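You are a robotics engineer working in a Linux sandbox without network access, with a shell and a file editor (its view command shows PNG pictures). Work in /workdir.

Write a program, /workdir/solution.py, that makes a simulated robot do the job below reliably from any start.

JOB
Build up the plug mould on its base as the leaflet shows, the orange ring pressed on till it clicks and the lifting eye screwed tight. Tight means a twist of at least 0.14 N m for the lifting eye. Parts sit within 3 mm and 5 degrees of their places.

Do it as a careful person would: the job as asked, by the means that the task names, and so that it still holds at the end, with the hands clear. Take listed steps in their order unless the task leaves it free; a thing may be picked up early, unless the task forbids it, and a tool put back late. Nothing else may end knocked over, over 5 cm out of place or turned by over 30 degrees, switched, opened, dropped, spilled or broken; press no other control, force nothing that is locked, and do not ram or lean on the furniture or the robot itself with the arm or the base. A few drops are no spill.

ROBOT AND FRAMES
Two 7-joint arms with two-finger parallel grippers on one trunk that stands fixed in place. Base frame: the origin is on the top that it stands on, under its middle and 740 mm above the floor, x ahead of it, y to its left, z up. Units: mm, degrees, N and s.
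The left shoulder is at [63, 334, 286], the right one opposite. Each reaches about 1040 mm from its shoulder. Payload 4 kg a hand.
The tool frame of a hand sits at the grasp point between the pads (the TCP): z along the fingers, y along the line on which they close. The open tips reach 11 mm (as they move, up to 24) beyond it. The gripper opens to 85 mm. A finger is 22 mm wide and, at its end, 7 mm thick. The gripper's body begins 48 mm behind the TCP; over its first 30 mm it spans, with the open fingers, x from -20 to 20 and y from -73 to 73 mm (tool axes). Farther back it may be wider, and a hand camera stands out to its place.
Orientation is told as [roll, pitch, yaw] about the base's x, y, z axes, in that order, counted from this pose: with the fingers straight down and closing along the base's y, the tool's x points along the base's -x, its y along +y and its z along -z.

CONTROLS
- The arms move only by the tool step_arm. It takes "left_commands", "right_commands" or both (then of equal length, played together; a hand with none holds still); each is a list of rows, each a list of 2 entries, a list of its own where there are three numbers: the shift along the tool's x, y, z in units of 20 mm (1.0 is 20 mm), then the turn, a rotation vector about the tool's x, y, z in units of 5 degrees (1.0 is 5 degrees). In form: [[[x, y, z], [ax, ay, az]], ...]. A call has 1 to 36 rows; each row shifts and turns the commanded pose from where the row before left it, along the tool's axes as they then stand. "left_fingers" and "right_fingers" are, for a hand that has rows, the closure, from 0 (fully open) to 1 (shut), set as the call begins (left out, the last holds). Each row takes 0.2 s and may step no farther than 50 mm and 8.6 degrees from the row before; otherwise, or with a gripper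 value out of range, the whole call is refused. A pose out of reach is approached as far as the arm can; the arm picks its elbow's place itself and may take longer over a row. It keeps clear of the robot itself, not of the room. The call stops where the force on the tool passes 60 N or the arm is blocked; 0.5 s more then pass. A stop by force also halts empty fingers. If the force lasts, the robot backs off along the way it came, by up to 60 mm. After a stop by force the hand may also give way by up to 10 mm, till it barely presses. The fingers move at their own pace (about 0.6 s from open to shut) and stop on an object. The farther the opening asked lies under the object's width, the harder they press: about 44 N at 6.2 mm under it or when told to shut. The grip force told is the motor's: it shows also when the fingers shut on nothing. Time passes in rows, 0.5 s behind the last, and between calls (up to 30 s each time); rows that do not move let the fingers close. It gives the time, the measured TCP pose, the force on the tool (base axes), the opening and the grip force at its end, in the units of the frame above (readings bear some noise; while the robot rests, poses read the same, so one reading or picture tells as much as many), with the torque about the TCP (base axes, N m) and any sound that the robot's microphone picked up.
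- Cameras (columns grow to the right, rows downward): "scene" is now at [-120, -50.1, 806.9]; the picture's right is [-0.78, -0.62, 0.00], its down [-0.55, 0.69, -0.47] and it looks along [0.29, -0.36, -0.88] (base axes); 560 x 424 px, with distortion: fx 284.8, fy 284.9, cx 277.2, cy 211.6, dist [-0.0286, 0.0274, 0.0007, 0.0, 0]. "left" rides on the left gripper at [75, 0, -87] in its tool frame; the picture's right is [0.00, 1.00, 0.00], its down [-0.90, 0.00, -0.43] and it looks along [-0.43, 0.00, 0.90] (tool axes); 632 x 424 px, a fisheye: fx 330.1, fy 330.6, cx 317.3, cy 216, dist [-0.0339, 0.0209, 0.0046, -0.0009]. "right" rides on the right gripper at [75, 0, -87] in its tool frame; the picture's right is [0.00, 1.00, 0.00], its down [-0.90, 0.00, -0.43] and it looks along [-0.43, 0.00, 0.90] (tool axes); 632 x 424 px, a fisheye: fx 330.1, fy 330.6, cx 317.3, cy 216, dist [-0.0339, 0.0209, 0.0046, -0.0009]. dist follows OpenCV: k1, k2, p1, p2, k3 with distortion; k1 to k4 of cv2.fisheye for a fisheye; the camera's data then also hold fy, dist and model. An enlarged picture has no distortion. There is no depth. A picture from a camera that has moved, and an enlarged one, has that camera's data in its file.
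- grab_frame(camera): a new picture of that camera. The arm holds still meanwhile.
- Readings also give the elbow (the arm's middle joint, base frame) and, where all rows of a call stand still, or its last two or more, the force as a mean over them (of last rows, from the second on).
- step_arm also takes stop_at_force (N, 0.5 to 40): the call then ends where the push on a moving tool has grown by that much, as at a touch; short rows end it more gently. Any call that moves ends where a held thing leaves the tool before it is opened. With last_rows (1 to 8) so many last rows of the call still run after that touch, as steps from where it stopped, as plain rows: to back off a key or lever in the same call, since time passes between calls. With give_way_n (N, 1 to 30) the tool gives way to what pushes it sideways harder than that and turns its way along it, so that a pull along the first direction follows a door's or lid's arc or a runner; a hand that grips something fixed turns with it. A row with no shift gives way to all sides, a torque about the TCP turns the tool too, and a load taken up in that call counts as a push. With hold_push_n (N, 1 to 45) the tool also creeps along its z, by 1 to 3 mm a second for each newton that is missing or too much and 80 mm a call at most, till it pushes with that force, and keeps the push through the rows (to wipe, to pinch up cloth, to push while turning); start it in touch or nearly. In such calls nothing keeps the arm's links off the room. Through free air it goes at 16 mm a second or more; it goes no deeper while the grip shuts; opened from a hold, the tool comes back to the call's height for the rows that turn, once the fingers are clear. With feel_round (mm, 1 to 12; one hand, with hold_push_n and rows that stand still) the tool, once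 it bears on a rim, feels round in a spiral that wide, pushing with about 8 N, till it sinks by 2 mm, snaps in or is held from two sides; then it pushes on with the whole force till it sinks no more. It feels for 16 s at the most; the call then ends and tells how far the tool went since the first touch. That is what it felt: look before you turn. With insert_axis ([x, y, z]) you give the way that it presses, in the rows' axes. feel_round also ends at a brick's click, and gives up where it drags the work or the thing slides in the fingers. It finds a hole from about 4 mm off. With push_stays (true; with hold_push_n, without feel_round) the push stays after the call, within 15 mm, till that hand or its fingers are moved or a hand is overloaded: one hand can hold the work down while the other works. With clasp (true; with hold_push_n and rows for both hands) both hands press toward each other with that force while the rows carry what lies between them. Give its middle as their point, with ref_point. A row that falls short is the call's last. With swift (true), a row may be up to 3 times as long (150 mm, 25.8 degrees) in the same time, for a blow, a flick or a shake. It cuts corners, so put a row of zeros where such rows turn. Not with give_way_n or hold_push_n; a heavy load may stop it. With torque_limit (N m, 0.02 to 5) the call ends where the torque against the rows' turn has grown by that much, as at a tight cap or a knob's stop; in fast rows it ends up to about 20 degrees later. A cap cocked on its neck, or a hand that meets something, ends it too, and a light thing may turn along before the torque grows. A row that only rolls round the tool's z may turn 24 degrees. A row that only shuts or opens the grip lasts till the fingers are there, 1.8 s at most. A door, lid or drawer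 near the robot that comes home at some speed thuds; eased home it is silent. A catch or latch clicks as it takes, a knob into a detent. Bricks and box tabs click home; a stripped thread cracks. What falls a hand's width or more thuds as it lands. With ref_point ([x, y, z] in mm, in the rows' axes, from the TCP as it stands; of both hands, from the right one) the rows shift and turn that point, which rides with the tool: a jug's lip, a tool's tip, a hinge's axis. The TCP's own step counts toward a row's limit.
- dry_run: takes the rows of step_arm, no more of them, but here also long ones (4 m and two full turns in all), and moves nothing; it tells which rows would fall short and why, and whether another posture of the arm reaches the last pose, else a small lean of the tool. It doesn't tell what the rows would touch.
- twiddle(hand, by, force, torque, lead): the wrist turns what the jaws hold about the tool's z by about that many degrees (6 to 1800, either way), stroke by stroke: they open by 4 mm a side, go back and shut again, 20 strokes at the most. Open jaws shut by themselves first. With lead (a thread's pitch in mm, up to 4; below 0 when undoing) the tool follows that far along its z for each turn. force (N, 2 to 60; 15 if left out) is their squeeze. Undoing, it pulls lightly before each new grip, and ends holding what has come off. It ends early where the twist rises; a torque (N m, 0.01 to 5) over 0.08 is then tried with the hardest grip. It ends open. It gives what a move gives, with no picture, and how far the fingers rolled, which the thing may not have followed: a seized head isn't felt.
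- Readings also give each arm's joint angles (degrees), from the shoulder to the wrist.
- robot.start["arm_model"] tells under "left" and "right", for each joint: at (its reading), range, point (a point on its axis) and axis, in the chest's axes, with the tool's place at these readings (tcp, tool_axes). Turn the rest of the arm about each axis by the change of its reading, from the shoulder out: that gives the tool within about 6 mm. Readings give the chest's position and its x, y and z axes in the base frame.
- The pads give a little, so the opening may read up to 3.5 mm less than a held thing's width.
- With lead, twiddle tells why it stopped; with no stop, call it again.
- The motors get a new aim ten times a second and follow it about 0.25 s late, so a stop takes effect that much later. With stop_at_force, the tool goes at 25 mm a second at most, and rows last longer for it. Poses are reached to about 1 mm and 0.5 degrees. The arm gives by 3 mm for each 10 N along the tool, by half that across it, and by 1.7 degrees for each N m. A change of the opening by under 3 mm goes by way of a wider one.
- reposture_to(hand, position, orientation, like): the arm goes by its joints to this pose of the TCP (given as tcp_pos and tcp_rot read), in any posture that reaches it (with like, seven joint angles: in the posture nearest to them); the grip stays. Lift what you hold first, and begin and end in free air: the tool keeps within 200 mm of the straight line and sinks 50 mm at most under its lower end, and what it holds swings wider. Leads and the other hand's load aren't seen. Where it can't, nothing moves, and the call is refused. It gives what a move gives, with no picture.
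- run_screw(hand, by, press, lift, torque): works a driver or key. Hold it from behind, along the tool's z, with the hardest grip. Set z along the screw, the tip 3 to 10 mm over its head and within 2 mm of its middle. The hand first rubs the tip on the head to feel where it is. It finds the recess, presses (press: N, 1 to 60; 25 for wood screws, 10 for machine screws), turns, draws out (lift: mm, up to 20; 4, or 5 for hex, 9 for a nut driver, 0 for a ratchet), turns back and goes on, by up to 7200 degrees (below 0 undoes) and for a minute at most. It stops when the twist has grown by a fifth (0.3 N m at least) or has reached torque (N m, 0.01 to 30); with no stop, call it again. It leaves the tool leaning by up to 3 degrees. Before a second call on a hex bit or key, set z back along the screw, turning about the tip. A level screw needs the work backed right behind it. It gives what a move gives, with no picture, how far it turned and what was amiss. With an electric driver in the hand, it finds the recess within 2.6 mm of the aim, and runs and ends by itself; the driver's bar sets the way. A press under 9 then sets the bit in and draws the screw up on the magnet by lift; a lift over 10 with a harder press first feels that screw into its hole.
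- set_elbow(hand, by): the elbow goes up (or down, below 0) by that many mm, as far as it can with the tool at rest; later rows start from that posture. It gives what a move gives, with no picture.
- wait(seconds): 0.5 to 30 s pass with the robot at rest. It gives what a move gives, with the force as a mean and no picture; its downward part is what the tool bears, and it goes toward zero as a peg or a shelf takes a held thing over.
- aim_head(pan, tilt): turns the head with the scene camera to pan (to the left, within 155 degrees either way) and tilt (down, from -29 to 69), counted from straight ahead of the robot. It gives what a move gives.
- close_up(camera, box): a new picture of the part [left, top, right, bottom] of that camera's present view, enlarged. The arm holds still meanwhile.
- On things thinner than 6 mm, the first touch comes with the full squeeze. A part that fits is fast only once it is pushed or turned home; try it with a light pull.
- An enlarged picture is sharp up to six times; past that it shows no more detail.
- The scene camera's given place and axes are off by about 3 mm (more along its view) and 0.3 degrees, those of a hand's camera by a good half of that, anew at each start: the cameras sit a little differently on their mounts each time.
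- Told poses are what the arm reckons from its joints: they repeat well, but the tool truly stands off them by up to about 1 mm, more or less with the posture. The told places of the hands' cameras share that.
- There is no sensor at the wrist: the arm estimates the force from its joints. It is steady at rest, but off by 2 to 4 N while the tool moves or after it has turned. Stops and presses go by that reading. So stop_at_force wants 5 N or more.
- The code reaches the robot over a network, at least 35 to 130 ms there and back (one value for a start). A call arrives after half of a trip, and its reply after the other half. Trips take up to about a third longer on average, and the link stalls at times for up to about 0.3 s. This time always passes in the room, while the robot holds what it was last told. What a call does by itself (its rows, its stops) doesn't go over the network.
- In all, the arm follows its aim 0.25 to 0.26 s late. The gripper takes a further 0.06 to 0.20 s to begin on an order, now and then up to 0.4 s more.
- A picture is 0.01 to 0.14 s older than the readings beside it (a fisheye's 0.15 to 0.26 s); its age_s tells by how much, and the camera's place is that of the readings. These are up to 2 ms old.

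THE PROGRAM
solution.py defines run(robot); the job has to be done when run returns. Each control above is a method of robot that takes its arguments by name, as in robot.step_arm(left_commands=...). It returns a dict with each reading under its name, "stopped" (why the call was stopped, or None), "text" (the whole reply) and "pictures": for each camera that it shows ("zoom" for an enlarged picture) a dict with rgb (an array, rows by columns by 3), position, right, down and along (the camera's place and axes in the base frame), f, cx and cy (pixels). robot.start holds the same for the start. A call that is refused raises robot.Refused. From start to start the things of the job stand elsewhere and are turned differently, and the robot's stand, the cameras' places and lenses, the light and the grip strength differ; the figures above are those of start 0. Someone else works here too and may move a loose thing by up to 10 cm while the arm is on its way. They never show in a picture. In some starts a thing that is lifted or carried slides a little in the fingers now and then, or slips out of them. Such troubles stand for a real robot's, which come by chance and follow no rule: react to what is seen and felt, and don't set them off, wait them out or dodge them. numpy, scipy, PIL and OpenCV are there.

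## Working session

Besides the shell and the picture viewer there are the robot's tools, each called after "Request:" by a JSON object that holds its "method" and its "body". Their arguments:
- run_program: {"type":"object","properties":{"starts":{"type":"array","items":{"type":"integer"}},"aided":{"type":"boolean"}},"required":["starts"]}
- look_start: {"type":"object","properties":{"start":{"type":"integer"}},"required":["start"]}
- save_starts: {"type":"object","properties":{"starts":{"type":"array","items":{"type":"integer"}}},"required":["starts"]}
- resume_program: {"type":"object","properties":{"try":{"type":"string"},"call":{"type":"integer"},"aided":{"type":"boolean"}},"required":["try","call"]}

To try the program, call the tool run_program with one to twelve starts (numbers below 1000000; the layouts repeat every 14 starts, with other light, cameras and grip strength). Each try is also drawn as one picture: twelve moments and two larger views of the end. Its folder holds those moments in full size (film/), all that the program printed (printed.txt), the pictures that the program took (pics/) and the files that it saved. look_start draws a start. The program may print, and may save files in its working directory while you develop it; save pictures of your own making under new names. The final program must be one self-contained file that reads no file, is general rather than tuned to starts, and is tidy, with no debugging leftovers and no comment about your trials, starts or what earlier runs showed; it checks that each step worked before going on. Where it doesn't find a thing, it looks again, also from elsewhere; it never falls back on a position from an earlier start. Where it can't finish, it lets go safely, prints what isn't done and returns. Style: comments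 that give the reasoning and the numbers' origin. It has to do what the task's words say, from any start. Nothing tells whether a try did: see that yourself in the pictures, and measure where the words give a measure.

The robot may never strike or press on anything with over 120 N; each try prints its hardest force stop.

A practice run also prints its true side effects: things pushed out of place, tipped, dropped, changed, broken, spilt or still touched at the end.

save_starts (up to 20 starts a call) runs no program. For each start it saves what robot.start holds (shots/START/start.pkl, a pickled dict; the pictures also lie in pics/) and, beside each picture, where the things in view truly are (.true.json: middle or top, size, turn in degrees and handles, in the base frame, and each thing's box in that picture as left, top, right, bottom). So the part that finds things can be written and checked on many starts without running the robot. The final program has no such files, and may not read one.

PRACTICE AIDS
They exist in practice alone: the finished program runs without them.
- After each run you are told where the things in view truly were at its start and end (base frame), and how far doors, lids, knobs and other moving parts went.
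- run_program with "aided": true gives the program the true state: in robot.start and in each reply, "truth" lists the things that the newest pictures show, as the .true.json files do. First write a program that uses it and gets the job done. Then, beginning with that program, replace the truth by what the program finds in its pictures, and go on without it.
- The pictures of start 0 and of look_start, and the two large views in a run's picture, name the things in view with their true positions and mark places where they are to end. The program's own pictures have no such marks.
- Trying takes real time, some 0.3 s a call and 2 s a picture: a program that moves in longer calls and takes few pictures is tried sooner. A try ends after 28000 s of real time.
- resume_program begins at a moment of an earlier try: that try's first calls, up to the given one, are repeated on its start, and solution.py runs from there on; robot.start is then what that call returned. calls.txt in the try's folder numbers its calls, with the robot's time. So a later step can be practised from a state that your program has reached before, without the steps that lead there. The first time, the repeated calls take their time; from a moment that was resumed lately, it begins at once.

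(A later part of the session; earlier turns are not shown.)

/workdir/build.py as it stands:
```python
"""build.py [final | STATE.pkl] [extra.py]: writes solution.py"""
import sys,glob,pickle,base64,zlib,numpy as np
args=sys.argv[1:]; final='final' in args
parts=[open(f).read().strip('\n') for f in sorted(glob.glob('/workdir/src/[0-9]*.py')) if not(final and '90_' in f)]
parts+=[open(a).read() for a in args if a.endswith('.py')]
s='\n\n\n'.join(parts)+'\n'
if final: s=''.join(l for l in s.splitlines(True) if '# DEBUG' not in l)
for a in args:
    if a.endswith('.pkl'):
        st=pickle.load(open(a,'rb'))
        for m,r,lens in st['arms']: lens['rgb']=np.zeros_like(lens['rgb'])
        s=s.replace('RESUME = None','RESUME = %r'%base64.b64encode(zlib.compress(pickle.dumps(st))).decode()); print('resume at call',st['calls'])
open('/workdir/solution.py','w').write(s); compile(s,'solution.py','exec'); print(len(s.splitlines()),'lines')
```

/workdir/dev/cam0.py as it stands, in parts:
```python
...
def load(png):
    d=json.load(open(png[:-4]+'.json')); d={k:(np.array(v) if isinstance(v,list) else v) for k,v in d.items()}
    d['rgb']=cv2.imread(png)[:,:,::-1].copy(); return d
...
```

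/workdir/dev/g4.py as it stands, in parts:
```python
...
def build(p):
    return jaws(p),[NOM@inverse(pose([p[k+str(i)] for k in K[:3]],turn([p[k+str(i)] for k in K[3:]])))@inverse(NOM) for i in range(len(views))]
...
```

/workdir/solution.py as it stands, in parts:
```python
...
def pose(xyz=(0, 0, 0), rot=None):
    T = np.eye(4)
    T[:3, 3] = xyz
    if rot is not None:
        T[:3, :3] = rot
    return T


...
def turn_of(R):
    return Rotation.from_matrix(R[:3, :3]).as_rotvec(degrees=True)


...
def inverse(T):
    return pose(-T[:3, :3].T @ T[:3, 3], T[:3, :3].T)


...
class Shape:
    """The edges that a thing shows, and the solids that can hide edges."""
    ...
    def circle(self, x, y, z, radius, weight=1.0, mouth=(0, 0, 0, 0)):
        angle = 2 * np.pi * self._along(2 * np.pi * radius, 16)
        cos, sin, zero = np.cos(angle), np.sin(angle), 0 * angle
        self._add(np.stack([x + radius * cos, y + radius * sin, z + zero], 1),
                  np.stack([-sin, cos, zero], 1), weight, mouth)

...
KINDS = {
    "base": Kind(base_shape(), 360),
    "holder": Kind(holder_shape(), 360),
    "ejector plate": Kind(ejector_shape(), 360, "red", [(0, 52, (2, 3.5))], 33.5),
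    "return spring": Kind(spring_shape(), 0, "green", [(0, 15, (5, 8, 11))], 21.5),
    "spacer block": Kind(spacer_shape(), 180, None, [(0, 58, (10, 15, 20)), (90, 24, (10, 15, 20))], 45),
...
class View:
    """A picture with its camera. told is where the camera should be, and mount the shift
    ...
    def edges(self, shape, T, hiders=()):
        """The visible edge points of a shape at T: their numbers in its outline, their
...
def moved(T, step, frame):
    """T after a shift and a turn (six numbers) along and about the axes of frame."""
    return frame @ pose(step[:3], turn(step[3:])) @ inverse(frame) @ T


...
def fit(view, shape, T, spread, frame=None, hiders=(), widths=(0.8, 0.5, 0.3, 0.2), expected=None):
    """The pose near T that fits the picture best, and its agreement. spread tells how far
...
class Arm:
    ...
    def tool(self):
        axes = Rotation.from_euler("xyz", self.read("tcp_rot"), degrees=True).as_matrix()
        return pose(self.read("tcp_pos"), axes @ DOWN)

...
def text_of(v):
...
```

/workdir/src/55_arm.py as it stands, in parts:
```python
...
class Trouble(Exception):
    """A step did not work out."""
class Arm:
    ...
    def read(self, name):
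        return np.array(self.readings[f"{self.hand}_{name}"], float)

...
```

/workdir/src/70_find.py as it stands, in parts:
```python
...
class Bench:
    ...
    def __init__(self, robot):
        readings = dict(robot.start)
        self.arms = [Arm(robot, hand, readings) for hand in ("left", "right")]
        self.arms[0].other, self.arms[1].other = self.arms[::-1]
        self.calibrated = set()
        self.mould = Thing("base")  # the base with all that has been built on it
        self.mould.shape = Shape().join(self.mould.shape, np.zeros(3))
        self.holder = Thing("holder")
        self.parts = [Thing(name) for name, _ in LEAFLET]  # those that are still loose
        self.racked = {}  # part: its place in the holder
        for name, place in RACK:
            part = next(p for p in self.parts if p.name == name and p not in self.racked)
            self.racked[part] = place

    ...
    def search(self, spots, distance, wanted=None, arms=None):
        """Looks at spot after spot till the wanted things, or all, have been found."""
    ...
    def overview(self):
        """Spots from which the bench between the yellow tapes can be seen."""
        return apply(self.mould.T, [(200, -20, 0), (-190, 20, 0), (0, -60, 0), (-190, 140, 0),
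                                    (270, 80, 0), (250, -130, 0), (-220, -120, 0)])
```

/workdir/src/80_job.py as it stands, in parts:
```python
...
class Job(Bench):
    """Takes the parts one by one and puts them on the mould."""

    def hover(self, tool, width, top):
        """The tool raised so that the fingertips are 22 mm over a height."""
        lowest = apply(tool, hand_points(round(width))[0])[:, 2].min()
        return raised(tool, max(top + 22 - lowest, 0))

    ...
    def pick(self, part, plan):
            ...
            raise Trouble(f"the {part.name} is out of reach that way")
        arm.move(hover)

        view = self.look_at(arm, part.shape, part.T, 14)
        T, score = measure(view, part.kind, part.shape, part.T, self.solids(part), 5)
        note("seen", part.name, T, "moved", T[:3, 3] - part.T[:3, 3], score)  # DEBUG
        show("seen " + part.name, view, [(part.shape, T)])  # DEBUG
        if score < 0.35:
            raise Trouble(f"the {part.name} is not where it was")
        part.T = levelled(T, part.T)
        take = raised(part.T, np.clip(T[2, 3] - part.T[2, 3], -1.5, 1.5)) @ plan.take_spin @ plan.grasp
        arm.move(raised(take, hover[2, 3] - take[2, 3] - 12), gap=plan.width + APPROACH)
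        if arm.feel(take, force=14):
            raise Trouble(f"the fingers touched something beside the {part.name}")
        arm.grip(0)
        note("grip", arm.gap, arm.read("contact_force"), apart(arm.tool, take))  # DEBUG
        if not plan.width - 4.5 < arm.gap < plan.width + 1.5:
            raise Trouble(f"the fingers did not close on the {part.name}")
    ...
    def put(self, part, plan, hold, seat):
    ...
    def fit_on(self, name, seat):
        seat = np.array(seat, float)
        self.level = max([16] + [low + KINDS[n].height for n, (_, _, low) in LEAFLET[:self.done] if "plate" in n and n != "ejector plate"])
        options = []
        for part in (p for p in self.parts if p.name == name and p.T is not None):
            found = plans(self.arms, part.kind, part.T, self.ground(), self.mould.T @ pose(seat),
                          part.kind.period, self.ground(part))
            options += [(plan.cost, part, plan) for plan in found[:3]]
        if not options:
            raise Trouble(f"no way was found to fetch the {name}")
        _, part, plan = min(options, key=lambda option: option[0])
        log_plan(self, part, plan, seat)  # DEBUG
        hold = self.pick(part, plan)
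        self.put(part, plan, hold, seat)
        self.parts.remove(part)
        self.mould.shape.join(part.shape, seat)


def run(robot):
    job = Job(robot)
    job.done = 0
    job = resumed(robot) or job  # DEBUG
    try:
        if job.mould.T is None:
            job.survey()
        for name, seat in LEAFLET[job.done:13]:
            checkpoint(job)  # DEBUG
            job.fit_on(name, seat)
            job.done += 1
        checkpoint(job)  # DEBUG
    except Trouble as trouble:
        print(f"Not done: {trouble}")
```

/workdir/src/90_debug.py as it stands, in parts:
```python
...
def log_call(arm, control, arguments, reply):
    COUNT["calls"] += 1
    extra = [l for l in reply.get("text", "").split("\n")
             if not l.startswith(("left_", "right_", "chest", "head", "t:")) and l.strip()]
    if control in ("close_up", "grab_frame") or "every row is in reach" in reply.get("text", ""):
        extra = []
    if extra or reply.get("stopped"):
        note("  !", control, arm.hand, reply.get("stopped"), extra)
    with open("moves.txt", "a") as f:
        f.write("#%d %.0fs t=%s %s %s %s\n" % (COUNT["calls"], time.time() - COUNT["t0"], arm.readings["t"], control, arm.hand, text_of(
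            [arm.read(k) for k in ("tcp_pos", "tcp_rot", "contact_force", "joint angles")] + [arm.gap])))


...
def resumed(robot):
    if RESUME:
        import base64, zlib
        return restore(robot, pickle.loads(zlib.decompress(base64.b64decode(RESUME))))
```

```bash
cd /workdir; ls runs/010_start3; cat runs/010_start3/log.txt; cat runs/010_start3/moves.txt | cut -c1-200; head -30 runs/010_start3/calls.txt | cut -c1-150
cat > sheet.py <<'E'
"""sheet.py RUN [pattern|from-to] : contact sheet of debug pictures"""
import sys,glob,cv2,numpy as np,re,os
run=sorted(glob.glob('/workdir/runs/%s*'%sys.argv[1]))[-1] if not os.path.isdir(sys.argv[1]) else sys.argv[1]
fs=sorted(glob.glob(run+'/v[0-9]*.jpg')); size=316
for a in sys.argv[2:]:
    if re.fullmatch(r'\d+-\d+',a): lo,hi=map(int,a.split('-')); fs=[f for f in fs if lo<=int(os.path.basename(f)[1:5])<=hi]
    elif re.fullmatch(r's\d+',a): size=int(a[1:])
    else: fs=[f for f in fs if re.search(a,os.path.basename(f))]
n=1264//size; ims=[]
for f in fs[:24]:
    im=cv2.imread(f); im=cv2.resize(im,None,fx=size/max(im.shape[:2]),fy=size/max(im.shape[:2]),interpolation=cv2.INTER_AREA)
    o=np.zeros((size,size,3),np.uint8); o[:im.shape[0],:im.shape[1]]=im; ims.append(o)
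while len(ims)%n and len(ims)>n: ims.append(ims[0]*0)
cv2.imwrite('/workdir/pics/sheet.png',np.vstack([np.hstack(ims[i:i+n]) for i in range(0,len(ims),n)])); print(len(fs),'pictures')
E
python3 sheet.py 010
```

```text
calls.txt
film
film.png
log.txt
moves.txt
pics
printed.txt
solution.py
state00.pkl
v0005_search.jpg
v0006_spot_base.jpg
v0011_search.jpg
v0012_spot_holder.jpg
v0013_spot_locating_ring.jpg
v0014_spot_core_insert.jpg
v0015_spot_core_insert.jpg
v0016_spot_spacer_block.jpg
v0017_spot_spacer_block.jpg
v0021_search.jpg
v0022_spot_core_plate.jpg
v0023_spot_cavity_plate.jpg
v0024_spot_ejector_plate.jpg
v0029_seen_ejector_plate.jpg
views.pkl
#3   ! step_arm right None [right joints allow a turn about the tool's z of: [40.0, -300.0]]
#4 calibrate right [1.31 0.07 -1.65 0.04 0.02 -0.17] 0.98
#6 spot base <271.6 -353.2 0.7 yaw 90.3 tilt 0.2> 0.63 [0.78 0.34]
#9   ! step_arm left None [left joints allow a turn about the tool's z of: [200.0, -260.0]]
#10 calibrate left [1.49 -1.30 -0.87 0.09 0.08 0.06] 0.98
#12 spot holder <181.2 -152.1 0.3 yaw 114.7 tilt 0.2> 0.46 [0.34 1.62]
#13 spot locating ring <429.0 -114.7 -0.0 yaw -0.0 tilt 0.1> 0.96 [0.97]
#14 spot core insert <322.7 -105.4 0.1 yaw 0.0 tilt 0.1> 0.84 [0.93]
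#15 spot core insert <299.8 -171.6 -1.0 yaw 0.0 tilt 0.1> 0.74 [0.85]
#16 spot spacer block <373.1 -196.3 -1.0 yaw 76.1 tilt 0.6> 0.84 [0.87]
#17 spot spacer block <368.8 -254.2 0.3 yaw 99.9 tilt 0.0> 0.80 [0.90]
#20   ! step_arm right None [right joints allow a turn about the tool's z of: [290.0, -250.0]]
#22 spot core plate <319.2 -594.0 0.4 yaw 97.5 tilt 0.1> 0.67 [0.63 0.79]
#23 spot cavity plate <134.8 -568.6 1.6 yaw 123.9 tilt 0.4> 0.79 [0.91 0.58]
#24 spot ejector plate <420.1 -574.0 -0.8 yaw 101.4 tilt 0.4> 0.63 [0.88 0.71]
#24 CHECKPOINT 0 t 43.60 real 90
#24 PLAN ejector plate [0.00 0.00 16.00] right cost 2.41 width 52 tilt 30 z 25.3 yaw -79>-90
#26   ! step_arm right None [right joints allow a turn about the tool's z of: [360.0, -90.0]]
#28   ! step_arm right None [right joints allow a turn about the tool's z of: [360.0, -80.0]]
#29 seen ejector plate <420.5 -577.8 0.7 yaw 97.5 tilt 0.2> moved [0.40 -3.75 0.69] 0.20
#1 8s t=7.8 reposture_to left [[490.30 330.10 330.00] [0.10 -0.20 180.00] [-4.30 -1.50 -0.60] [1.30 16.60 2.10 82.40 -0.70 81.10 0.90] 85.20]
#2 11s t=10.2 reposture_to right [[320.00 -392.20 314.90] [-0.20 17.70 60.20] [-4.70 -0.10 -0.90] [1.40 1.00 -2.10 106.90 15.00 82.10 -126.70] 85.20]
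#3 12s t=11.1 step_arm right [[320.40 -392.40 314.80] [-0.10 17.70 60.10] [-5.20 -0.90 -0.80] [1.30 1.20 -2.00 106.80 14.90 82.20 -126.60] 85.20]
#4 14s t=11.1 close_up right [[320.40 -392.40 314.80] [-0.10 17.70 60.10] [-5.20 -0.90 -0.80] [1.30 1.20 -2.00 106.80 14.90 82.20 -126.60] 85.20]
#5 17s t=11.1 grab_frame right [[320.40 -392.40 314.80] [-0.10 17.70 60.10] [-5.20 -0.90 -0.80] [1.30 1.20 -2.00 106.80 14.90 82.20 -126.60] 85.20]
#6 21s t=11.1 close_up right [[320.40 -392.40 314.80] [-0.10 17.70 60.10] [-5.20 -0.90 -0.80] [1.30 1.20 -2.00 106.80 14.90 82.20 -126.60] 85.20]
#7 29s t=20.9 reposture_to right [[274.90 -702.20 329.90] [-0.10 -0.20 119.70] [-3.20 1.20 -0.30] [-60.50 16.60 -0.40 82.50 0.00 81.10 -0.10] 85.20]
#8 33s t=24.2 reposture_to left [[290.40 -108.00 273.90] [0.00 17.60 89.80] [-2.30 0.50 -0.70] [53.10 17.20 -3.90 95.10 -10.50 53.40 38.70] 85.20]
#9 34s t=25.2 step_arm left [[290.90 -107.90 274.10] [0.00 17.60 89.90] [-2.70 0.30 -0.70] [53.00 17.20 -3.90 95.10 -10.60 53.40 38.80] 85.20]
#10 36s t=25.2 close_up left [[290.90 -107.90 274.10] [0.00 17.60 89.90] [-2.70 0.30 -0.70] [53.00 17.20 -3.90 95.10 -10.60 53.40 38.80] 85.20]
#11 38s t=25.2 grab_frame left [[290.90 -107.90 274.10] [0.00 17.60 89.90] [-2.70 0.30 -0.70] [53.00 17.20 -3.90 95.10 -10.60 53.40 38.80] 85.20]
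#12 42s t=25.2 close_up left [[290.90 -107.90 274.10] [0.00 17.60 89.90] [-2.70 0.30 -0.70] [53.00 17.20 -3.90 95.10 -10.60 53.40 38.80] 85.20]
#13 50s t=25.2 close_up left [[290.90 -107.90 274.10] [0.00 17.60 89.90] [-2.70 0.30 -0.70] [53.00 17.20 -3.90 95.10 -10.60 53.40 38.80] 85.20]
#14 54s t=25.2 close_up left [[290.90 -107.90 274.10] [0.00 17.60 89.90] [-2.70 0.30 -0.70] [53.00 17.20 -3.90 95.10 -10.60 53.40 38.80] 85.20]
#15 58s t=25.2 close_up left [[290.90 -107.90 274.10] [0.00 17.60 89.90] [-2.70 0.30 -0.70] [53.00 17.20 -3.90 95.10 -10.60 53.40 38.80] 85.20]
#16 62s t=25.2 close_up left [[290.90 -107.90 274.10] [0.00 17.60 89.90] [-2.70 0.30 -0.70] [53.00 17.20 -3.90 95.10 -10.60 53.40 38.80] 85.20]
#17 66s t=25.2 close_up left [[290.90 -107.90 274.10] [0.00 17.60 89.90] [-2.70 0.30 -0.70] [53.00 17.20 -3.90 95.10 -10.60 53.40 38.80] 85.20]
#18 70s t=39.7 reposture_to left [[489.70 330.70 329.70] [0.10 -0.10 -179.90] [-3.90 -0.90 -1.10] [-0.30 16.50 0.10 82.60 -0.20 80.90 0.30] 85.20]
#19 74s t=42.6 reposture_to right [[213.40 -520.50 274.60] [0.00 17.60 150.00] [-3.30 -2.10 -2.50] [-60.70 -18.30 2.10 129.90 -10.90 53.90 38.10] 85.20]
#20 75s t=43.6 step_arm right [[213.30 -520.50 274.60] [0.00 17.50 150.00] [-3.80 -2.20 -2.80] [-60.70 -18.20 2.00 129.90 -10.80 53.90 38.00] 85.20]
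#21 77s t=43.6 grab_frame right [[213.30 -520.50 274.60] [0.00 17.50 150.00] [-3.80 -2.20 -2.80] [-60.70 -18.20 2.00 129.90 -10.80 53.90 38.00] 85.20]
#22 80s t=43.6 close_up right [[213.30 -520.50 274.60] [0.00 17.50 150.00] [-3.80 -2.20 -2.80] [-60.70 -18.20 2.00 129.90 -10.80 53.90 38.00] 85.20]
#23 85s t=43.6 close_up right [[213.30 -520.50 274.60] [0.00 17.50 150.00] [-3.80 -2.20 -2.80] [-60.70 -18.20 2.00 129.90 -10.80 53.90 38.00] 85.20]
#24 89s t=43.6 close_up right [[213.30 -520.50 274.60] [0.00 17.50 150.00] [-3.80 -2.20 -2.80] [-60.70 -18.20 2.00 129.90 -10.80 53.90 38.00] 85.20]
#25 98s t=55.2 reposture_to right [[421.00 -580.10 214.90] [-0.10 30.20 -78.80] [-1.20 -1.80 -0.60] [-47.20 40.50 -2.50 72.70 -14.50 92.50 148.90] 85.20]
#26 99s t=56.2 step_arm right [[421.00 -580.20 215.20] [-0.10 30.10 -78.80] [-0.40 -1.60 -0.50] [-47.20 40.50 -2.50 72.70 -14.50 92.40 148.90] 85.20]
#27 100s t=56.2 dry_run right [[421.00 -580.20 215.20] [-0.10 30.10 -78.80] [-0.40 -1.60 -0.50] [-47.20 40.50 -2.50 72.70 -14.50 92.40 148.90] 85.20]
#28 101s t=57.9 step_arm right [[421.80 -579.20 107.90] [0.20 30.00 -78.50] [-0.80 -1.50 -2.40] [-46.90 47.90 -2.00 79.90 -14.90 78.30 153.20] 85.20]
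#29 103s t=57.9 close_up right [[421.80 -579.20 107.90] [0.20 30.00 -78.50] [-0.80 -1.50 -2.40] [-46.90 47.90 -2.00 79.90 -14.90 78.30 153.20] 85.20]
1 7.8 s reposture_to
2 10.2 s reposture_to
3 11.1 s step_arm
4 11.2 s close_up
5 11.4 s grab_frame
6 12.7 s close_up
7 20.9 s reposture_to
8 24.2 s reposture_to
9 25.2 s step_arm
10 25.2 s close_up
11 25.5 s grab_frame
12 26.7 s close_up
13 30.6 s close_up
14 32.0 s close_up
15 33.2 s close_up
16 34.6 s close_up
17 36.0 s close_up
18 39.7 s reposture_to
19 42.6 s reposture_to
20 43.6 s step_arm
21 43.7 s grab_frame
22 44.6 s close_up
23 46.2 s close_up
24 47.8 s close_up
25 55.2 s reposture_to
26 56.2 s step_arm
27 56.3 s dry_run
28 57.9 s step_arm
29 57.9 s close_up
14 pictures
```

View /workdir/pics/sheet.png

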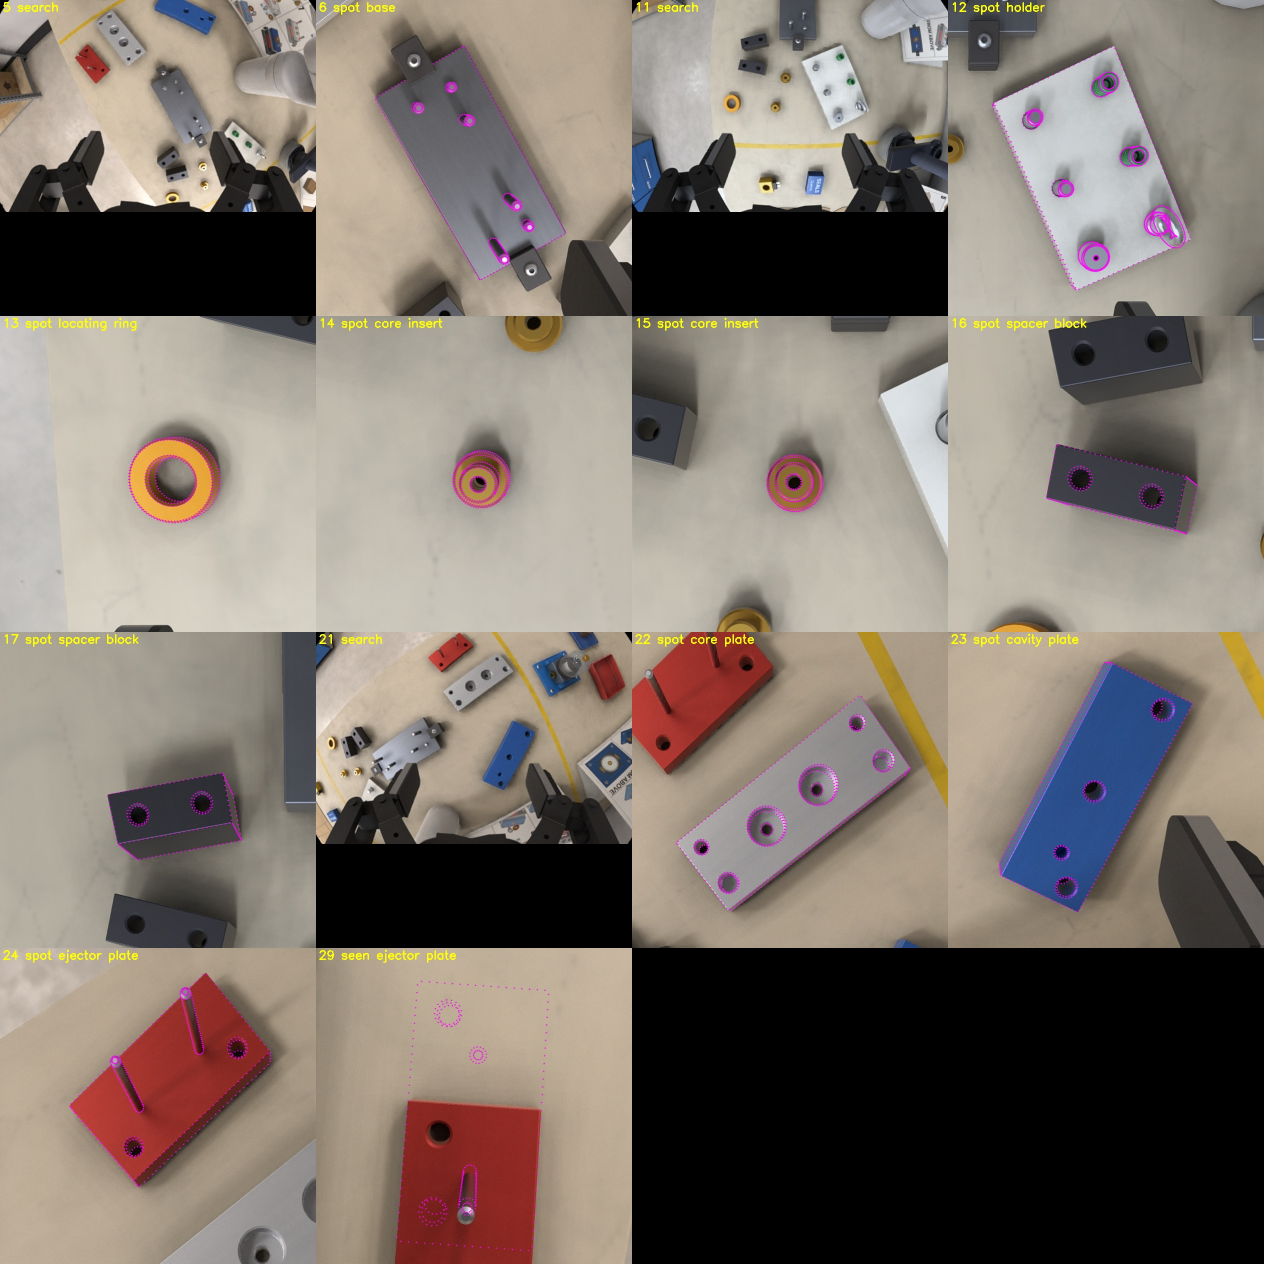

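```bash
cd /workdir; python3 - <<'E'
p='src/80_job.py'; s=open(p).read()
s=s.replace('''            raise Trouble(f"the {part.name} is not where it was")
''','''            self.find_again(self.holder if part in self.racked else part)
            return None
''')
s=s.replace('''        self.put(part, plan, hold, seat)
''','''        if hold is None:
            return self.fit_on(name, seat)
        self.put(part, plan, hold, seat)
''')
s=s.replace('''    def hover(self''','''    def find_again(self, thing):
        was, thing.T = thing.T[:3, 3] * (1, 1, 0), None
        self.search([was, *self.overview()], 340, [thing])

    def hover(self''')
open(p,'w').write(s)
p='src/90_debug.py'; s=open(p).read()
s=s.replace('("left_", "right_", "chest"','("left_", "right_", "left joints", "right joints", "chest"')
open(p,'w').write(s)
E
python3 build.py runs/010_start3/state00.pkl
```

```text
resume at call 24
1636 lines
```

Request:
{"method": "resume_program", "body": {"try": "runs/010_start3", "call": 24}}

```text
start 3: the program crashed; ended at 48 s after 0 calls; force stops 0; side effects: none; picture: runs/011_start3/film.png
truly, at the start (base frame, mm): ejector plate middle [421.0, -574.0, 32.0], turned 101.0 degrees; core plate middle [320.0, -594.0, 9.0], turned 97.0 degrees; cavity plate middle [136.0, -568.0, 11.0], turned 124.0 degrees; return spring middle [179.0, -219.0, 29.0], turned 115.0 degrees; spacer block middle [369.0, -255.0, 17.0], turned 100.0 degrees; core insert middle [300.0, -172.0, 11.0], turned 90.0 degrees; guide pillar middle [233.0, -194.0, 21.0], turned 115.0 degrees; return spring middle [154.0, -165.0, 29.0], turned 115.0 degrees; spacer block middle [373.0, -196.0, 17.0], turned 76.0 degrees; core insert middle [323.0, -106.0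, 11.0], turned 86.0 degrees; guide pillar middle [208.0, -140.0, 21.0], turned 115.0 degrees; sprue bush middle [183.0, -85.0, 21.0], turned 115.0 degrees; locating ring middle [429.0, -115.0, 6.0], turned -66.0 degrees; lifting eye middle [129.0, -110.0, 33.0], turned 115.0 degrees; filter bowl middle [252.0, -790.0, 88.0], turned 90.0 degrees; baffle nut middle [252.0, -790.0, 87.0], turned 90.0 degrees
truly, at the end (base frame, mm): ejector plate middle [421.0, -574.0, 32.0], turned 101.0 degrees; core plate middle [320.0, -594.0, 9.0], turned 97.0 degrees; cavity plate middle [136.0, -568.0, 11.0], turned 124.0 degrees; return spring middle [179.0, -219.0, 29.0], turned 115.0 degrees; spacer block middle [369.0, -255.0, 17.0], turned 100.0 degrees; core insert middle [300.0, -172.0, 11.0], turned 90.0 degrees; guide pillar middle [233.0, -194.0, 21.0], turned 115.0 degrees; return spring middle [154.0, -165.0, 29.0], turned 115.0 degrees; spacer block middle [373.0, -196.0, 17.0], turned 76.0 degrees; core insert middle [323.0, -106.0, 11.0], turned 86.0 degrees; guide pillar middle [208.0, -140.0, 21.0], turned 115.0 degrees; sprue bush middle [183.0, -85.0, 21.0], turned 115.0 degrees; locating ring middle [429.0, -115.0, 6.0], turned -66.0 degrees; lifting eye middle [129.0, -110.0, 33.0], turned 115.0 degrees; filter bowl middle [252.0, -790.0, 88.0], turned 90.0 degrees; baffle nut middle [252.0, -790.0, 87.0], turned 90.0 degrees
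truly, parts that move: brown kit box inner wall turns from 90 (shut) to 0 (open) degrees: 0 at the start, 0 to 0 on the way, 0 at the end; brown kit box wall top turns from 90 (shut) to 0 (open) degrees: -0 at the start, -0 to -0 on the way, -0 at the end
Traceback (most recent call last):
  File "solution.py", line 1526, in run
    job = Job(robot)
  File "solution.py", line 1234, in __init__
    self.arms = [Arm(robot, hand, readings) for hand in ("left", "right")]
                 ~~~^^^^^^^^^^^^^^^^^^^^^^^
  File "solution.py", line 876, in __init__
    self.lens = readings["pictures"][hand]
                ~~~~~~~~~~~~~~~~~~~~^^^^^^
KeyError: 'left'
```

```bash
cd /workdir; python3 - <<'E'
p='src/80_job.py'; s=open(p).read()
s=s.replace('''    job.done = 0
    job = resumed(robot) or job  # DEBUG
''','')
open(p,'w').write(s)
p='src/70_find.py'; s=open(p).read()
s=s.replace("        self.calibrated = set()\n","        self.calibrated = set()\n        self.done = 0\n")
open(p,'w').write(s)
p='build.py'; s=open(p).read()
s=s.replace("        s=s.replace('RESUME = None'","        s=s.replace('job = Job(robot)','job = resumed(robot)').replace('RESUME = None'")
open(p,'w').write(s)
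E
python3 build.py runs/010_start3/state00.pkl
```

```text
resume at call 24
1635 lines
```

Request:
{"method": "resume_program", "body": {"try": "runs/010_start3", "call": 24}}

```text
start 3: the program ran to its end; ended at 187 s after 70 calls; force stops 0; side effects: mould spring1 is still touched; picture: runs/012_start3/film.png
truly, at the start (base frame, mm): ejector plate middle [421.0, -574.0, 32.0], turned 101.0 degrees; core plate middle [320.0, -594.0, 9.0], turned 97.0 degrees; cavity plate middle [136.0, -568.0, 11.0], turned 124.0 degrees; return spring middle [179.0, -219.0, 29.0], turned 115.0 degrees; spacer block middle [369.0, -255.0, 17.0], turned 100.0 degrees; core insert middle [300.0, -172.0, 11.0], turned 90.0 degrees; guide pillar middle [233.0, -194.0, 21.0], turned 115.0 degrees; return spring middle [154.0, -165.0, 29.0], turned 115.0 degrees; spacer block middle [373.0, -196.0, 17.0], turned 76.0 degrees; core insert middle [323.0, -106.0, 11.0], turned 86.0 degrees; guide pillar middle [208.0, -140.0, 21.0], turned 115.0 degrees; sprue bush middle [183.0, -85.0, 21.0], turned 115.0 degrees; locating ring middle [429.0, -115.0, 6.0], turned -66.0 degrees; lifting eye middle [129.0, -110.0, 33.0], turned 115.0 degrees; filter bowl middle [252.0, -790.0, 88.0], turned 90.0 degrees; baffle nut middle [252.0, -790.0, 87.0], turned 90.0 degrees
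truly, at the end (base frame, mm): ejector plate middle [272.0, -352.0, 48.0], turned 90.0 degrees; core plate middle [320.0, -594.0, 9.0], turned 97.0 degrees; cavity plate middle [136.0, -568.0, 11.0], turned 124.0 degrees; return spring middle [258.0, -390.0, 39.0], turned 155.0 degrees; spacer block middle [369.0, -255.0, 17.0], turned 100.0 degrees; core insert middle [300.0, -172.0, 11.0], turned 90.0 degrees; guide pillar middle [233.0, -194.0, 21.0], turned 115.0 degrees; return spring middle [260.0, -315.0, 56.0], turned 112.0 degrees; spacer block middle [373.0, -196.0, 17.0], turned 76.0 degrees; core insert middle [323.0, -106.0, 11.0], turned 86.0 degrees; guide pillar middle [208.0, -140.0, 21.0], turned 115.0 degrees; sprue bush middle [183.0, -85.0, 21.0], turned 115.0 degrees; locating ring middle [429.0, -115.0, 6.0], turned -66.0 degrees; lifting eye middle [129.0, -110.0, 33.0], turned 115.0 degrees; pin holder middle [181.0, -152.0, 14.0], turned 115.0 degrees; filter bowl middle [252.0, -790.0, 88.0], turned 90.0 degrees
truly, parts that move: brown kit box inner wall turns from 90 (shut) to 0 (open) degrees: 0 at the start, 0 to 0 on the way, 0 at the end
Not done: the return spring does not go home
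```

```bash
cd /workdir; cat runs/012_start3/log.txt | cut -c1-230; python3 sheet.py 012
```

```text
#24 CHECKPOINT 0 t 43.60 real 3
#24 PLAN ejector plate [0.00 0.00 16.00] right cost 2.41 width 52 tilt 30 z 25.3 yaw -79>-90
#29 seen ejector plate <420.6 -577.7 1.2 yaw 97.5 tilt 0.1> moved [0.54 -3.70 1.17] 0.21
#34 spot ejector plate <431.0 -662.1 1.1 yaw 96.6 tilt 0.1> 0.72 [0.85 0.64]
#34 PLAN ejector plate [0.00 0.00 16.00] right cost 3.19 width 52 tilt 37 z 25.1 yaw 97>90
#39 seen ejector plate <431.1 -662.2 1.3 yaw 96.5 tilt 0.2> moved [0.10 -0.06 1.31] 0.88
#42 grip 52.00 [4.10 -2.00 -0.50] [1.11 0.47]
#43 lifted 52.00 [2.80 -1.10 -4.30]
#46 mould [0.98 1.82 0.57] [0.24 -0.02 0.09] 0.71
#48 held ejector plate [-0.59 0.13 0.70] [-0.07 -3.12 0.01] 0.65 52.00
#49 over [-0.30 -0.32 36.33] [0.20 0.04 0.21] [4.30 -1.70 -4.30]
#50 down None [-0.40 0.18 -0.57] [-0.20 -0.04 0.08] [1.50 -0.90 2.80] [-0.43 0.14 0.06]
#54 mould [0.86 1.29 0.41] [0.14 0.12 -0.11] 0.75
#54 placed ejector plate [-0.07 0.33 0.31] 0.04 0.85
#54 CHECKPOINT 1 t 109.00 real 92
#54 PLAN return spring [-38.00 13.00 28.00] left cost 1.75 width 15 tilt 30 z 34.4 yaw -5>45
#61 seen return spring <179.1 -219.1 17.1 yaw 114.7 tilt 0.0> moved [0.04 0.08 -0.93] 0.93
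#64 grip 14.00 [0.20 -1.50 0.60] [0.39 0.15]
#65 lifted 14.00 [-1.10 -2.10 -2.10]
#68 mould [-0.34 1.57 -0.29] [0.18 0.05 -0.29] 0.77
#70 held return spring [0.89 -0.03 0.59] [-0.03 -2.13 -0.01] 0.80 14.00
#71 over [-0.35 0.41 24.71] [0.36 -0.20 0.33] [-2.10 -1.80 -1.20]
#72 down None [0.45 -0.19 -0.29] [-0.16 -0.16 -0.16] [3.10 -2.60 0.90] [0.26 -0.13 0.09]
#76 mould [-0.06 1.20 0.24] [0.09 0.15 -0.30] 0.86
#76 placed return spring [-0.47 -0.20 1.04] 0.85 0.93
#76 CHECKPOINT 2 t 154.00 real 154
#76 PLAN return spring [38.00 13.00 28.00] left cost 0.15 width 15 tilt 8 z 30.5 yaw 145>135
#82 seen return spring <153.7 -164.3 17.0 yaw 114.7 tilt 0.0> moved [-0.25 0.34 -1.02] 0.83
#85 grip 14.00 [-0.70 -0.30 2.30] [1.45 0.39]
#86 lifted 14.00 [-0.60 -0.50 0.20]
#89 mould [0.42 1.75 -1.25] [-0.06 0.18 -0.16] 0.83
#91 held return spring [-3.13 -0.03 3.10] [0.02 1.14 0.01] 0.74 14.00
#92 over [-0.18 -0.38 24.73] [0.03 -0.12 0.00] [-1.20 -0.50 1.70]
#93   ! step_arm left stopped in row 12 (left hand): the force on the tool changed by as much as was asked; the commanded pose now lies on the row's line, as far along as the tool got [stopped in row 12 (left hand): the force on t
#93 down stopped in row 12 (left hand): the force on the tool changed by as much as was asked; the commanded pose now lies on the row's line, as far along as the tool got [-0.88 0.22 13.33] [0.03 -0.12 0.00] [0.10 1.20 -0.80] [-0.
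#94 held return spring [-0.39 0.17 0.93] [-0.17 -1.42 -0.03] 0.73 13.60
17 pictures
```

View /workdir/pics/sheet.png

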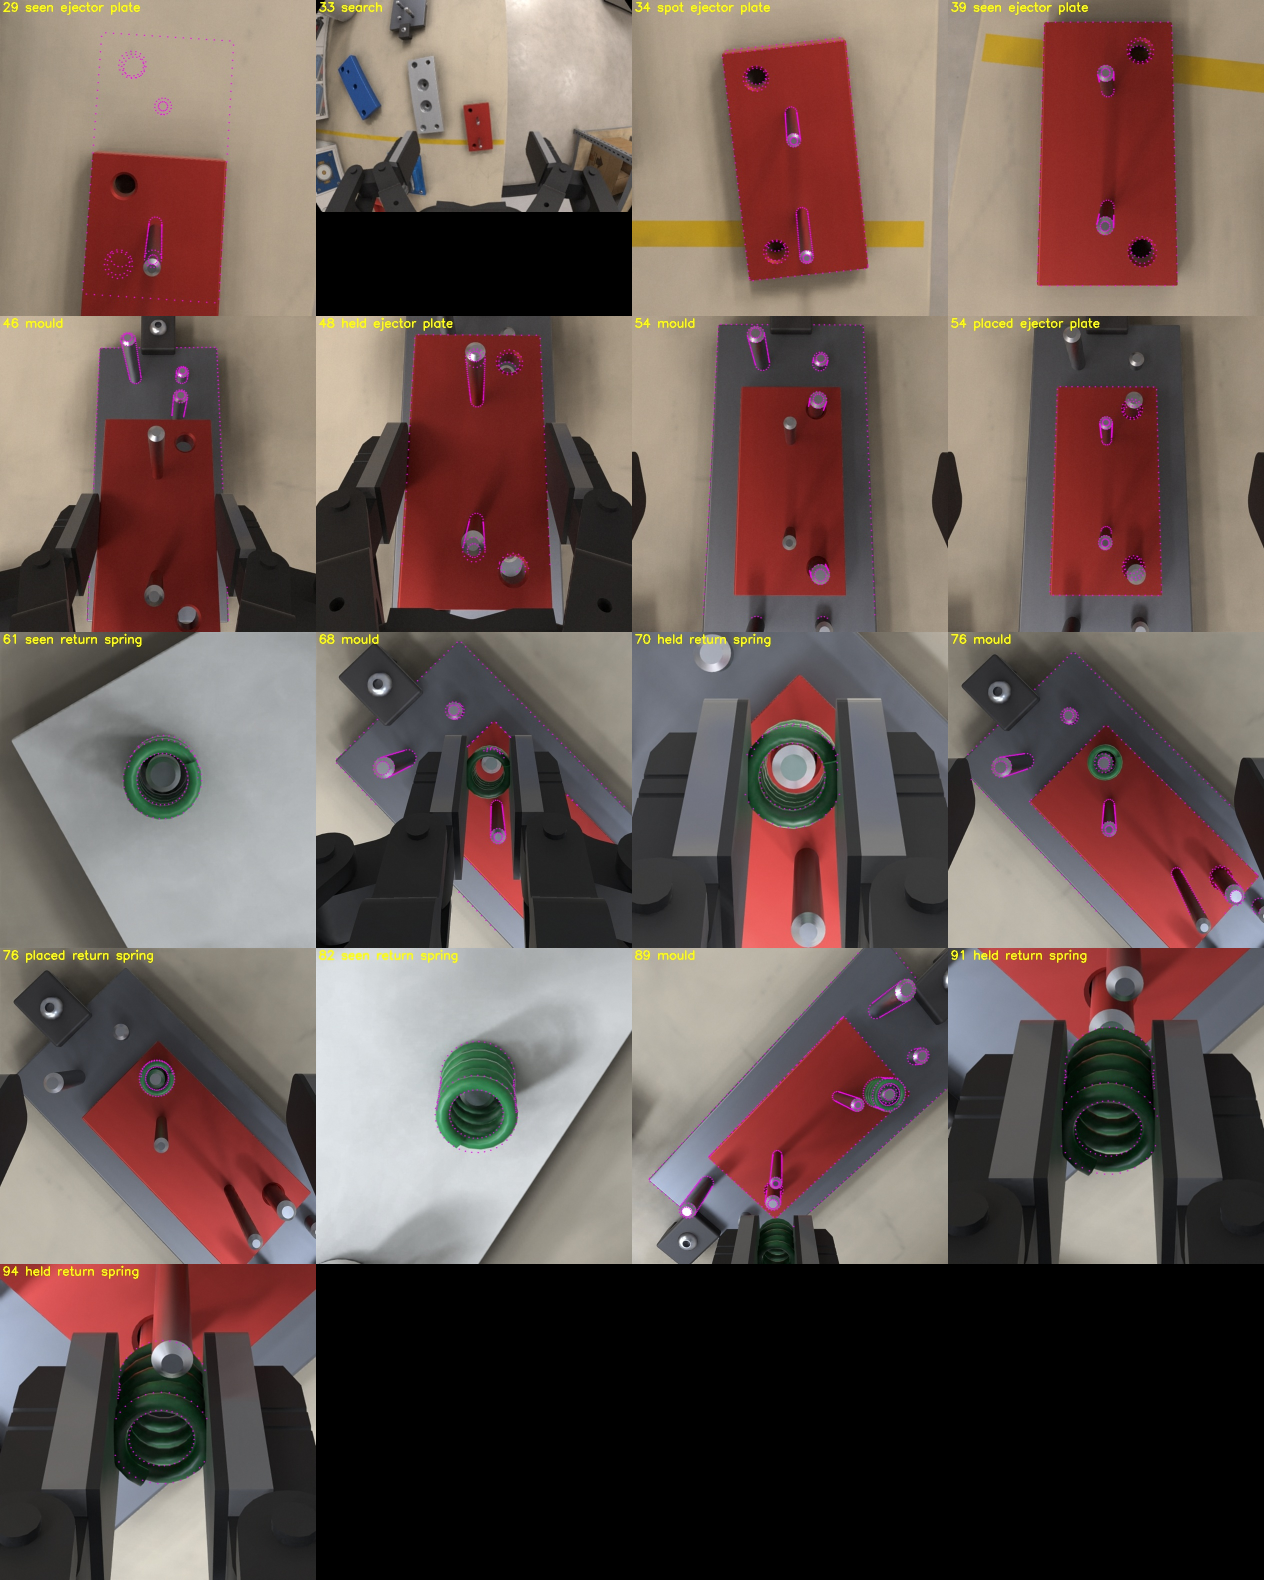

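```bash
cd /workdir
python3 sheet.py 012 s632 '48_|91_|70_|82_'
```

```text
4 pictures
```

View /workdir/pics/sheet.png

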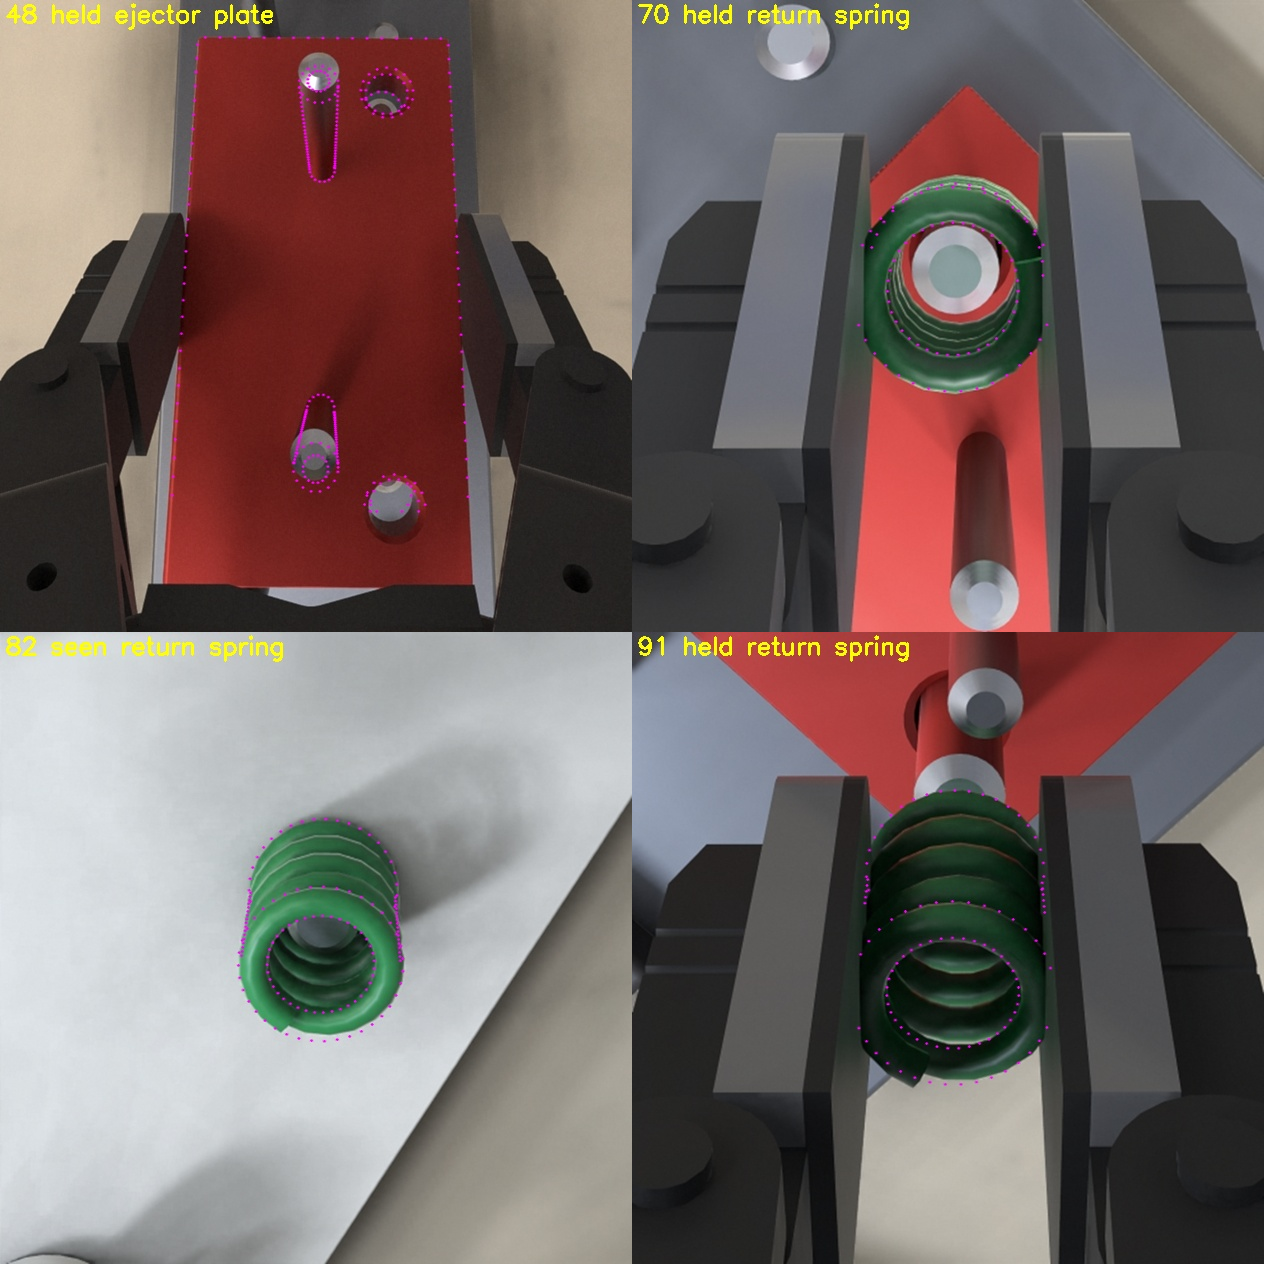

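```bash
cd /workdir; cat > dev/lib.py <<'E'
import sys,glob,pickle,os
os.environ['OMP_NUM_THREADS']='1'
exec(open('/workdir/solution.py').read())
def views(run):
    run=sorted(glob.glob('/workdir/runs/%s*'%run))[-1]; out={}
    with open(run+'/views.pkl','rb') as f:
        while True:
            try: n,name,st,Ts=pickle.load(f)
            except EOFError: break
            v=View.__new__(View); v.__dict__.update(st); v.rgb=cv2.imdecode(st['rgb'],1).astype(np.float32); hs=[]
            for d,T in st['hiders']:
                sh=Shape(); sh.__dict__.update(d); hs.append((sh,T))
            v.hiders=hs; v.tool=hs[0][1] if hs else None; out[n,name]=(v,Ts)
    return out
def over(v,items):
    im=v.rgb.astype(np.uint8).copy()
    for sh,T in items:
        for u,w in v.edges(sh,T)[2]: cv2.circle(im,(int(u*16),int(w*16)),12,(255,0,255),-1,cv2.LINE_AA,4)
    return im
def sheet(ims,n=2,size=632):
    ims=[cv2.resize(i,None,fx=size/max(i.shape[:2]),fy=size/max(i.shape[:2]),interpolation=cv2.INTER_AREA) for i in ims]
    ims=[np.pad(i,((0,size-i.shape[0]),(0,size-i.shape[1]),(0,0))) for i in ims]
    while len(ims)%n and len(ims)>n: ims.append(ims[0]*0)
    cv2.imwrite('/workdir/pics/sheet.png',np.vstack([np.hstack(ims[i:i+n]) for i in range(0,len(ims),n)])[:,:,::-1])
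E
cat > /tmp/a.py <<'E'
exec(open('/workdir/dev/lib.py').read())
V=views('012'); v,(T,)=V[48,'held ejector plate']; sh=KINDS['ejector plate'].shape
fr=v.tool@pose((0,0,14)); ims=[]
for a in (-4,-2,-1,0,1,2,3,5):
    T0=moved(T,(0,0,0,0,a,0),fr); T1,sc=fit(v,sh,T0,(2,.3,2,.3,3,.3),fr,widths=(1.2,.8,.5,.3,.2))
    print(a,text_of(T1),round(sc,2),text_of(turn_of(inverse(v.tool)@T1@inverse(T)@v.tool)))
v,(T,)=V[39,'seen ejector plate']; print(text_of(fit(v,sh,T,(2,2,2,3,3,3))[0]))
E
python3 /tmp/a.py; sed -n 15,28p runs/012_start3/moves.txt | cut -c1-150
```

```text
-4 <273.3 -351.1 58.2 yaw 89.9 tilt 4.3> 0.8 [-0.13 -1.54 0.15]
-2 <273.3 -351.1 58.2 yaw 89.9 tilt 4.3> 0.8 [-0.13 -1.54 0.15]
-1 <273.3 -351.1 58.2 yaw 89.9 tilt 4.3> 0.8 [-0.13 -1.54 0.15]
0 <273.3 -351.1 58.2 yaw 89.9 tilt 4.3> 0.8 [-0.13 -1.54 0.15]
1 <273.2 -351.2 57.2 yaw 90.1 tilt 2.8> 0.65 [-0.02 -0.03 -0.01]
2 <273.2 -351.1 56.8 yaw 90.2 tilt 0.6> 0.55 [0.16 2.14 -0.04]
3 <273.2 -351.1 56.8 yaw 90.2 tilt 0.6> 0.55 [0.17 2.12 -0.04]
5 <273.2 -351.1 56.8 yaw 90.2 tilt 0.6> 0.55 [0.17 2.13 -0.04]
<431.1 -662.2 1.3 yaw 96.5 tilt 0.2>
#39 44s t=79.4 close_up right [[429.10 -654.70 107.50] [0.20 37.00 96.50] [-4.80 -1.10 -2.60] [-13.60 34.00 11.50 119.70 74.20 26.70 -129.40] 85.20]
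#40 46s t=80.8 step_arm right [[431.00 -654.60 96.30] [0.20 37.00 96.50] [-7.60 -1.50 -0.70] [-13.80 35.60 11.10 119.60 77.20 26.40 -133.10] 64.40]
#41 50s t=85.0 step_arm right [[430.80 -655.50 26.40] [0.10 37.00 96.50] [0.80 0.00 -0.60] [-12.20 46.30 13.50 120.50 99.00 23.20 -159.50] 64.00]
#42 52s t=86.7 step_arm right [[431.10 -655.50 26.90] [0.20 36.90 97.10] [4.10 -2.00 -0.50] [-12.40 46.10 13.50 120.70 99.80 23.10 -159.70] 52.00]
#43 55s t=88.3 step_arm right [[431.60 -655.00 52.50] [0.20 37.00 97.10] [2.80 -1.10 -4.30] [-11.70 42.30 14.30 120.70 91.50 22.70 -150.00] 52.00]
#44 56s t=88.3 dry_run right [[431.60 -655.00 52.50] [0.20 37.00 97.10] [2.80 -1.10 -4.30] [-11.70 42.30 14.30 120.70 91.50 22.70 -150.00] 52.00]
#45 69s t=96.2 step_arm right [[272.30 -312.50 84.20] [-0.40 36.80 89.90] [3.40 1.10 -1.50] [40.20 33.00 -4.60 135.20 39.70 47.30 -171.10] 52.00]
#46 71s t=96.2 close_up right [[272.30 -312.50 84.20] [-0.40 36.80 89.90] [3.40 1.10 -1.50] [40.20 33.00 -4.60 135.20 39.70 47.30 -171.10] 52.00]
#47 74s t=98.0 step_arm right [[273.40 -345.00 83.50] [0.10 37.40 90.20] [3.30 0.00 -3.70] [44.20 32.60 7.20 138.80 40.40 40.70 -165.40] 52.00]
#48 75s t=98.0 close_up right [[273.40 -345.00 83.50] [0.10 37.40 90.20] [3.30 0.00 -3.70] [44.20 32.60 7.20 138.80 40.40 40.70 -165.40] 52.00]
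#49 77s t=99.2 step_arm right [[272.50 -344.30 78.80] [0.30 39.90 90.80] [4.30 -1.70 -4.30] [48.10 35.50 9.80 138.10 39.40 40.80 -166.00] 52.00]
#50 85s t=103.7 step_arm right [[272.40 -343.80 41.90] [0.20 40.30 90.60] [1.50 -0.90 2.80] [60.40 45.60 26.30 138.60 28.40 27.70 -155.10] 52.00]
#51 87s t=105.3 step_arm right [[272.50 -343.80 41.80] [0.20 40.50 90.60] [-2.20 2.60 0.70] [60.50 45.70 26.30 138.50 28.30 27.80 -155.10] 59.60]
#52 89s t=107.4 step_arm right [[272.90 -343.50 124.20] [0.20 39.90 90.40] [-3.50 2.10 1.70] [62.10 28.30 28.10 136.80 27.60 45.30 -148.20] 59.60]
```

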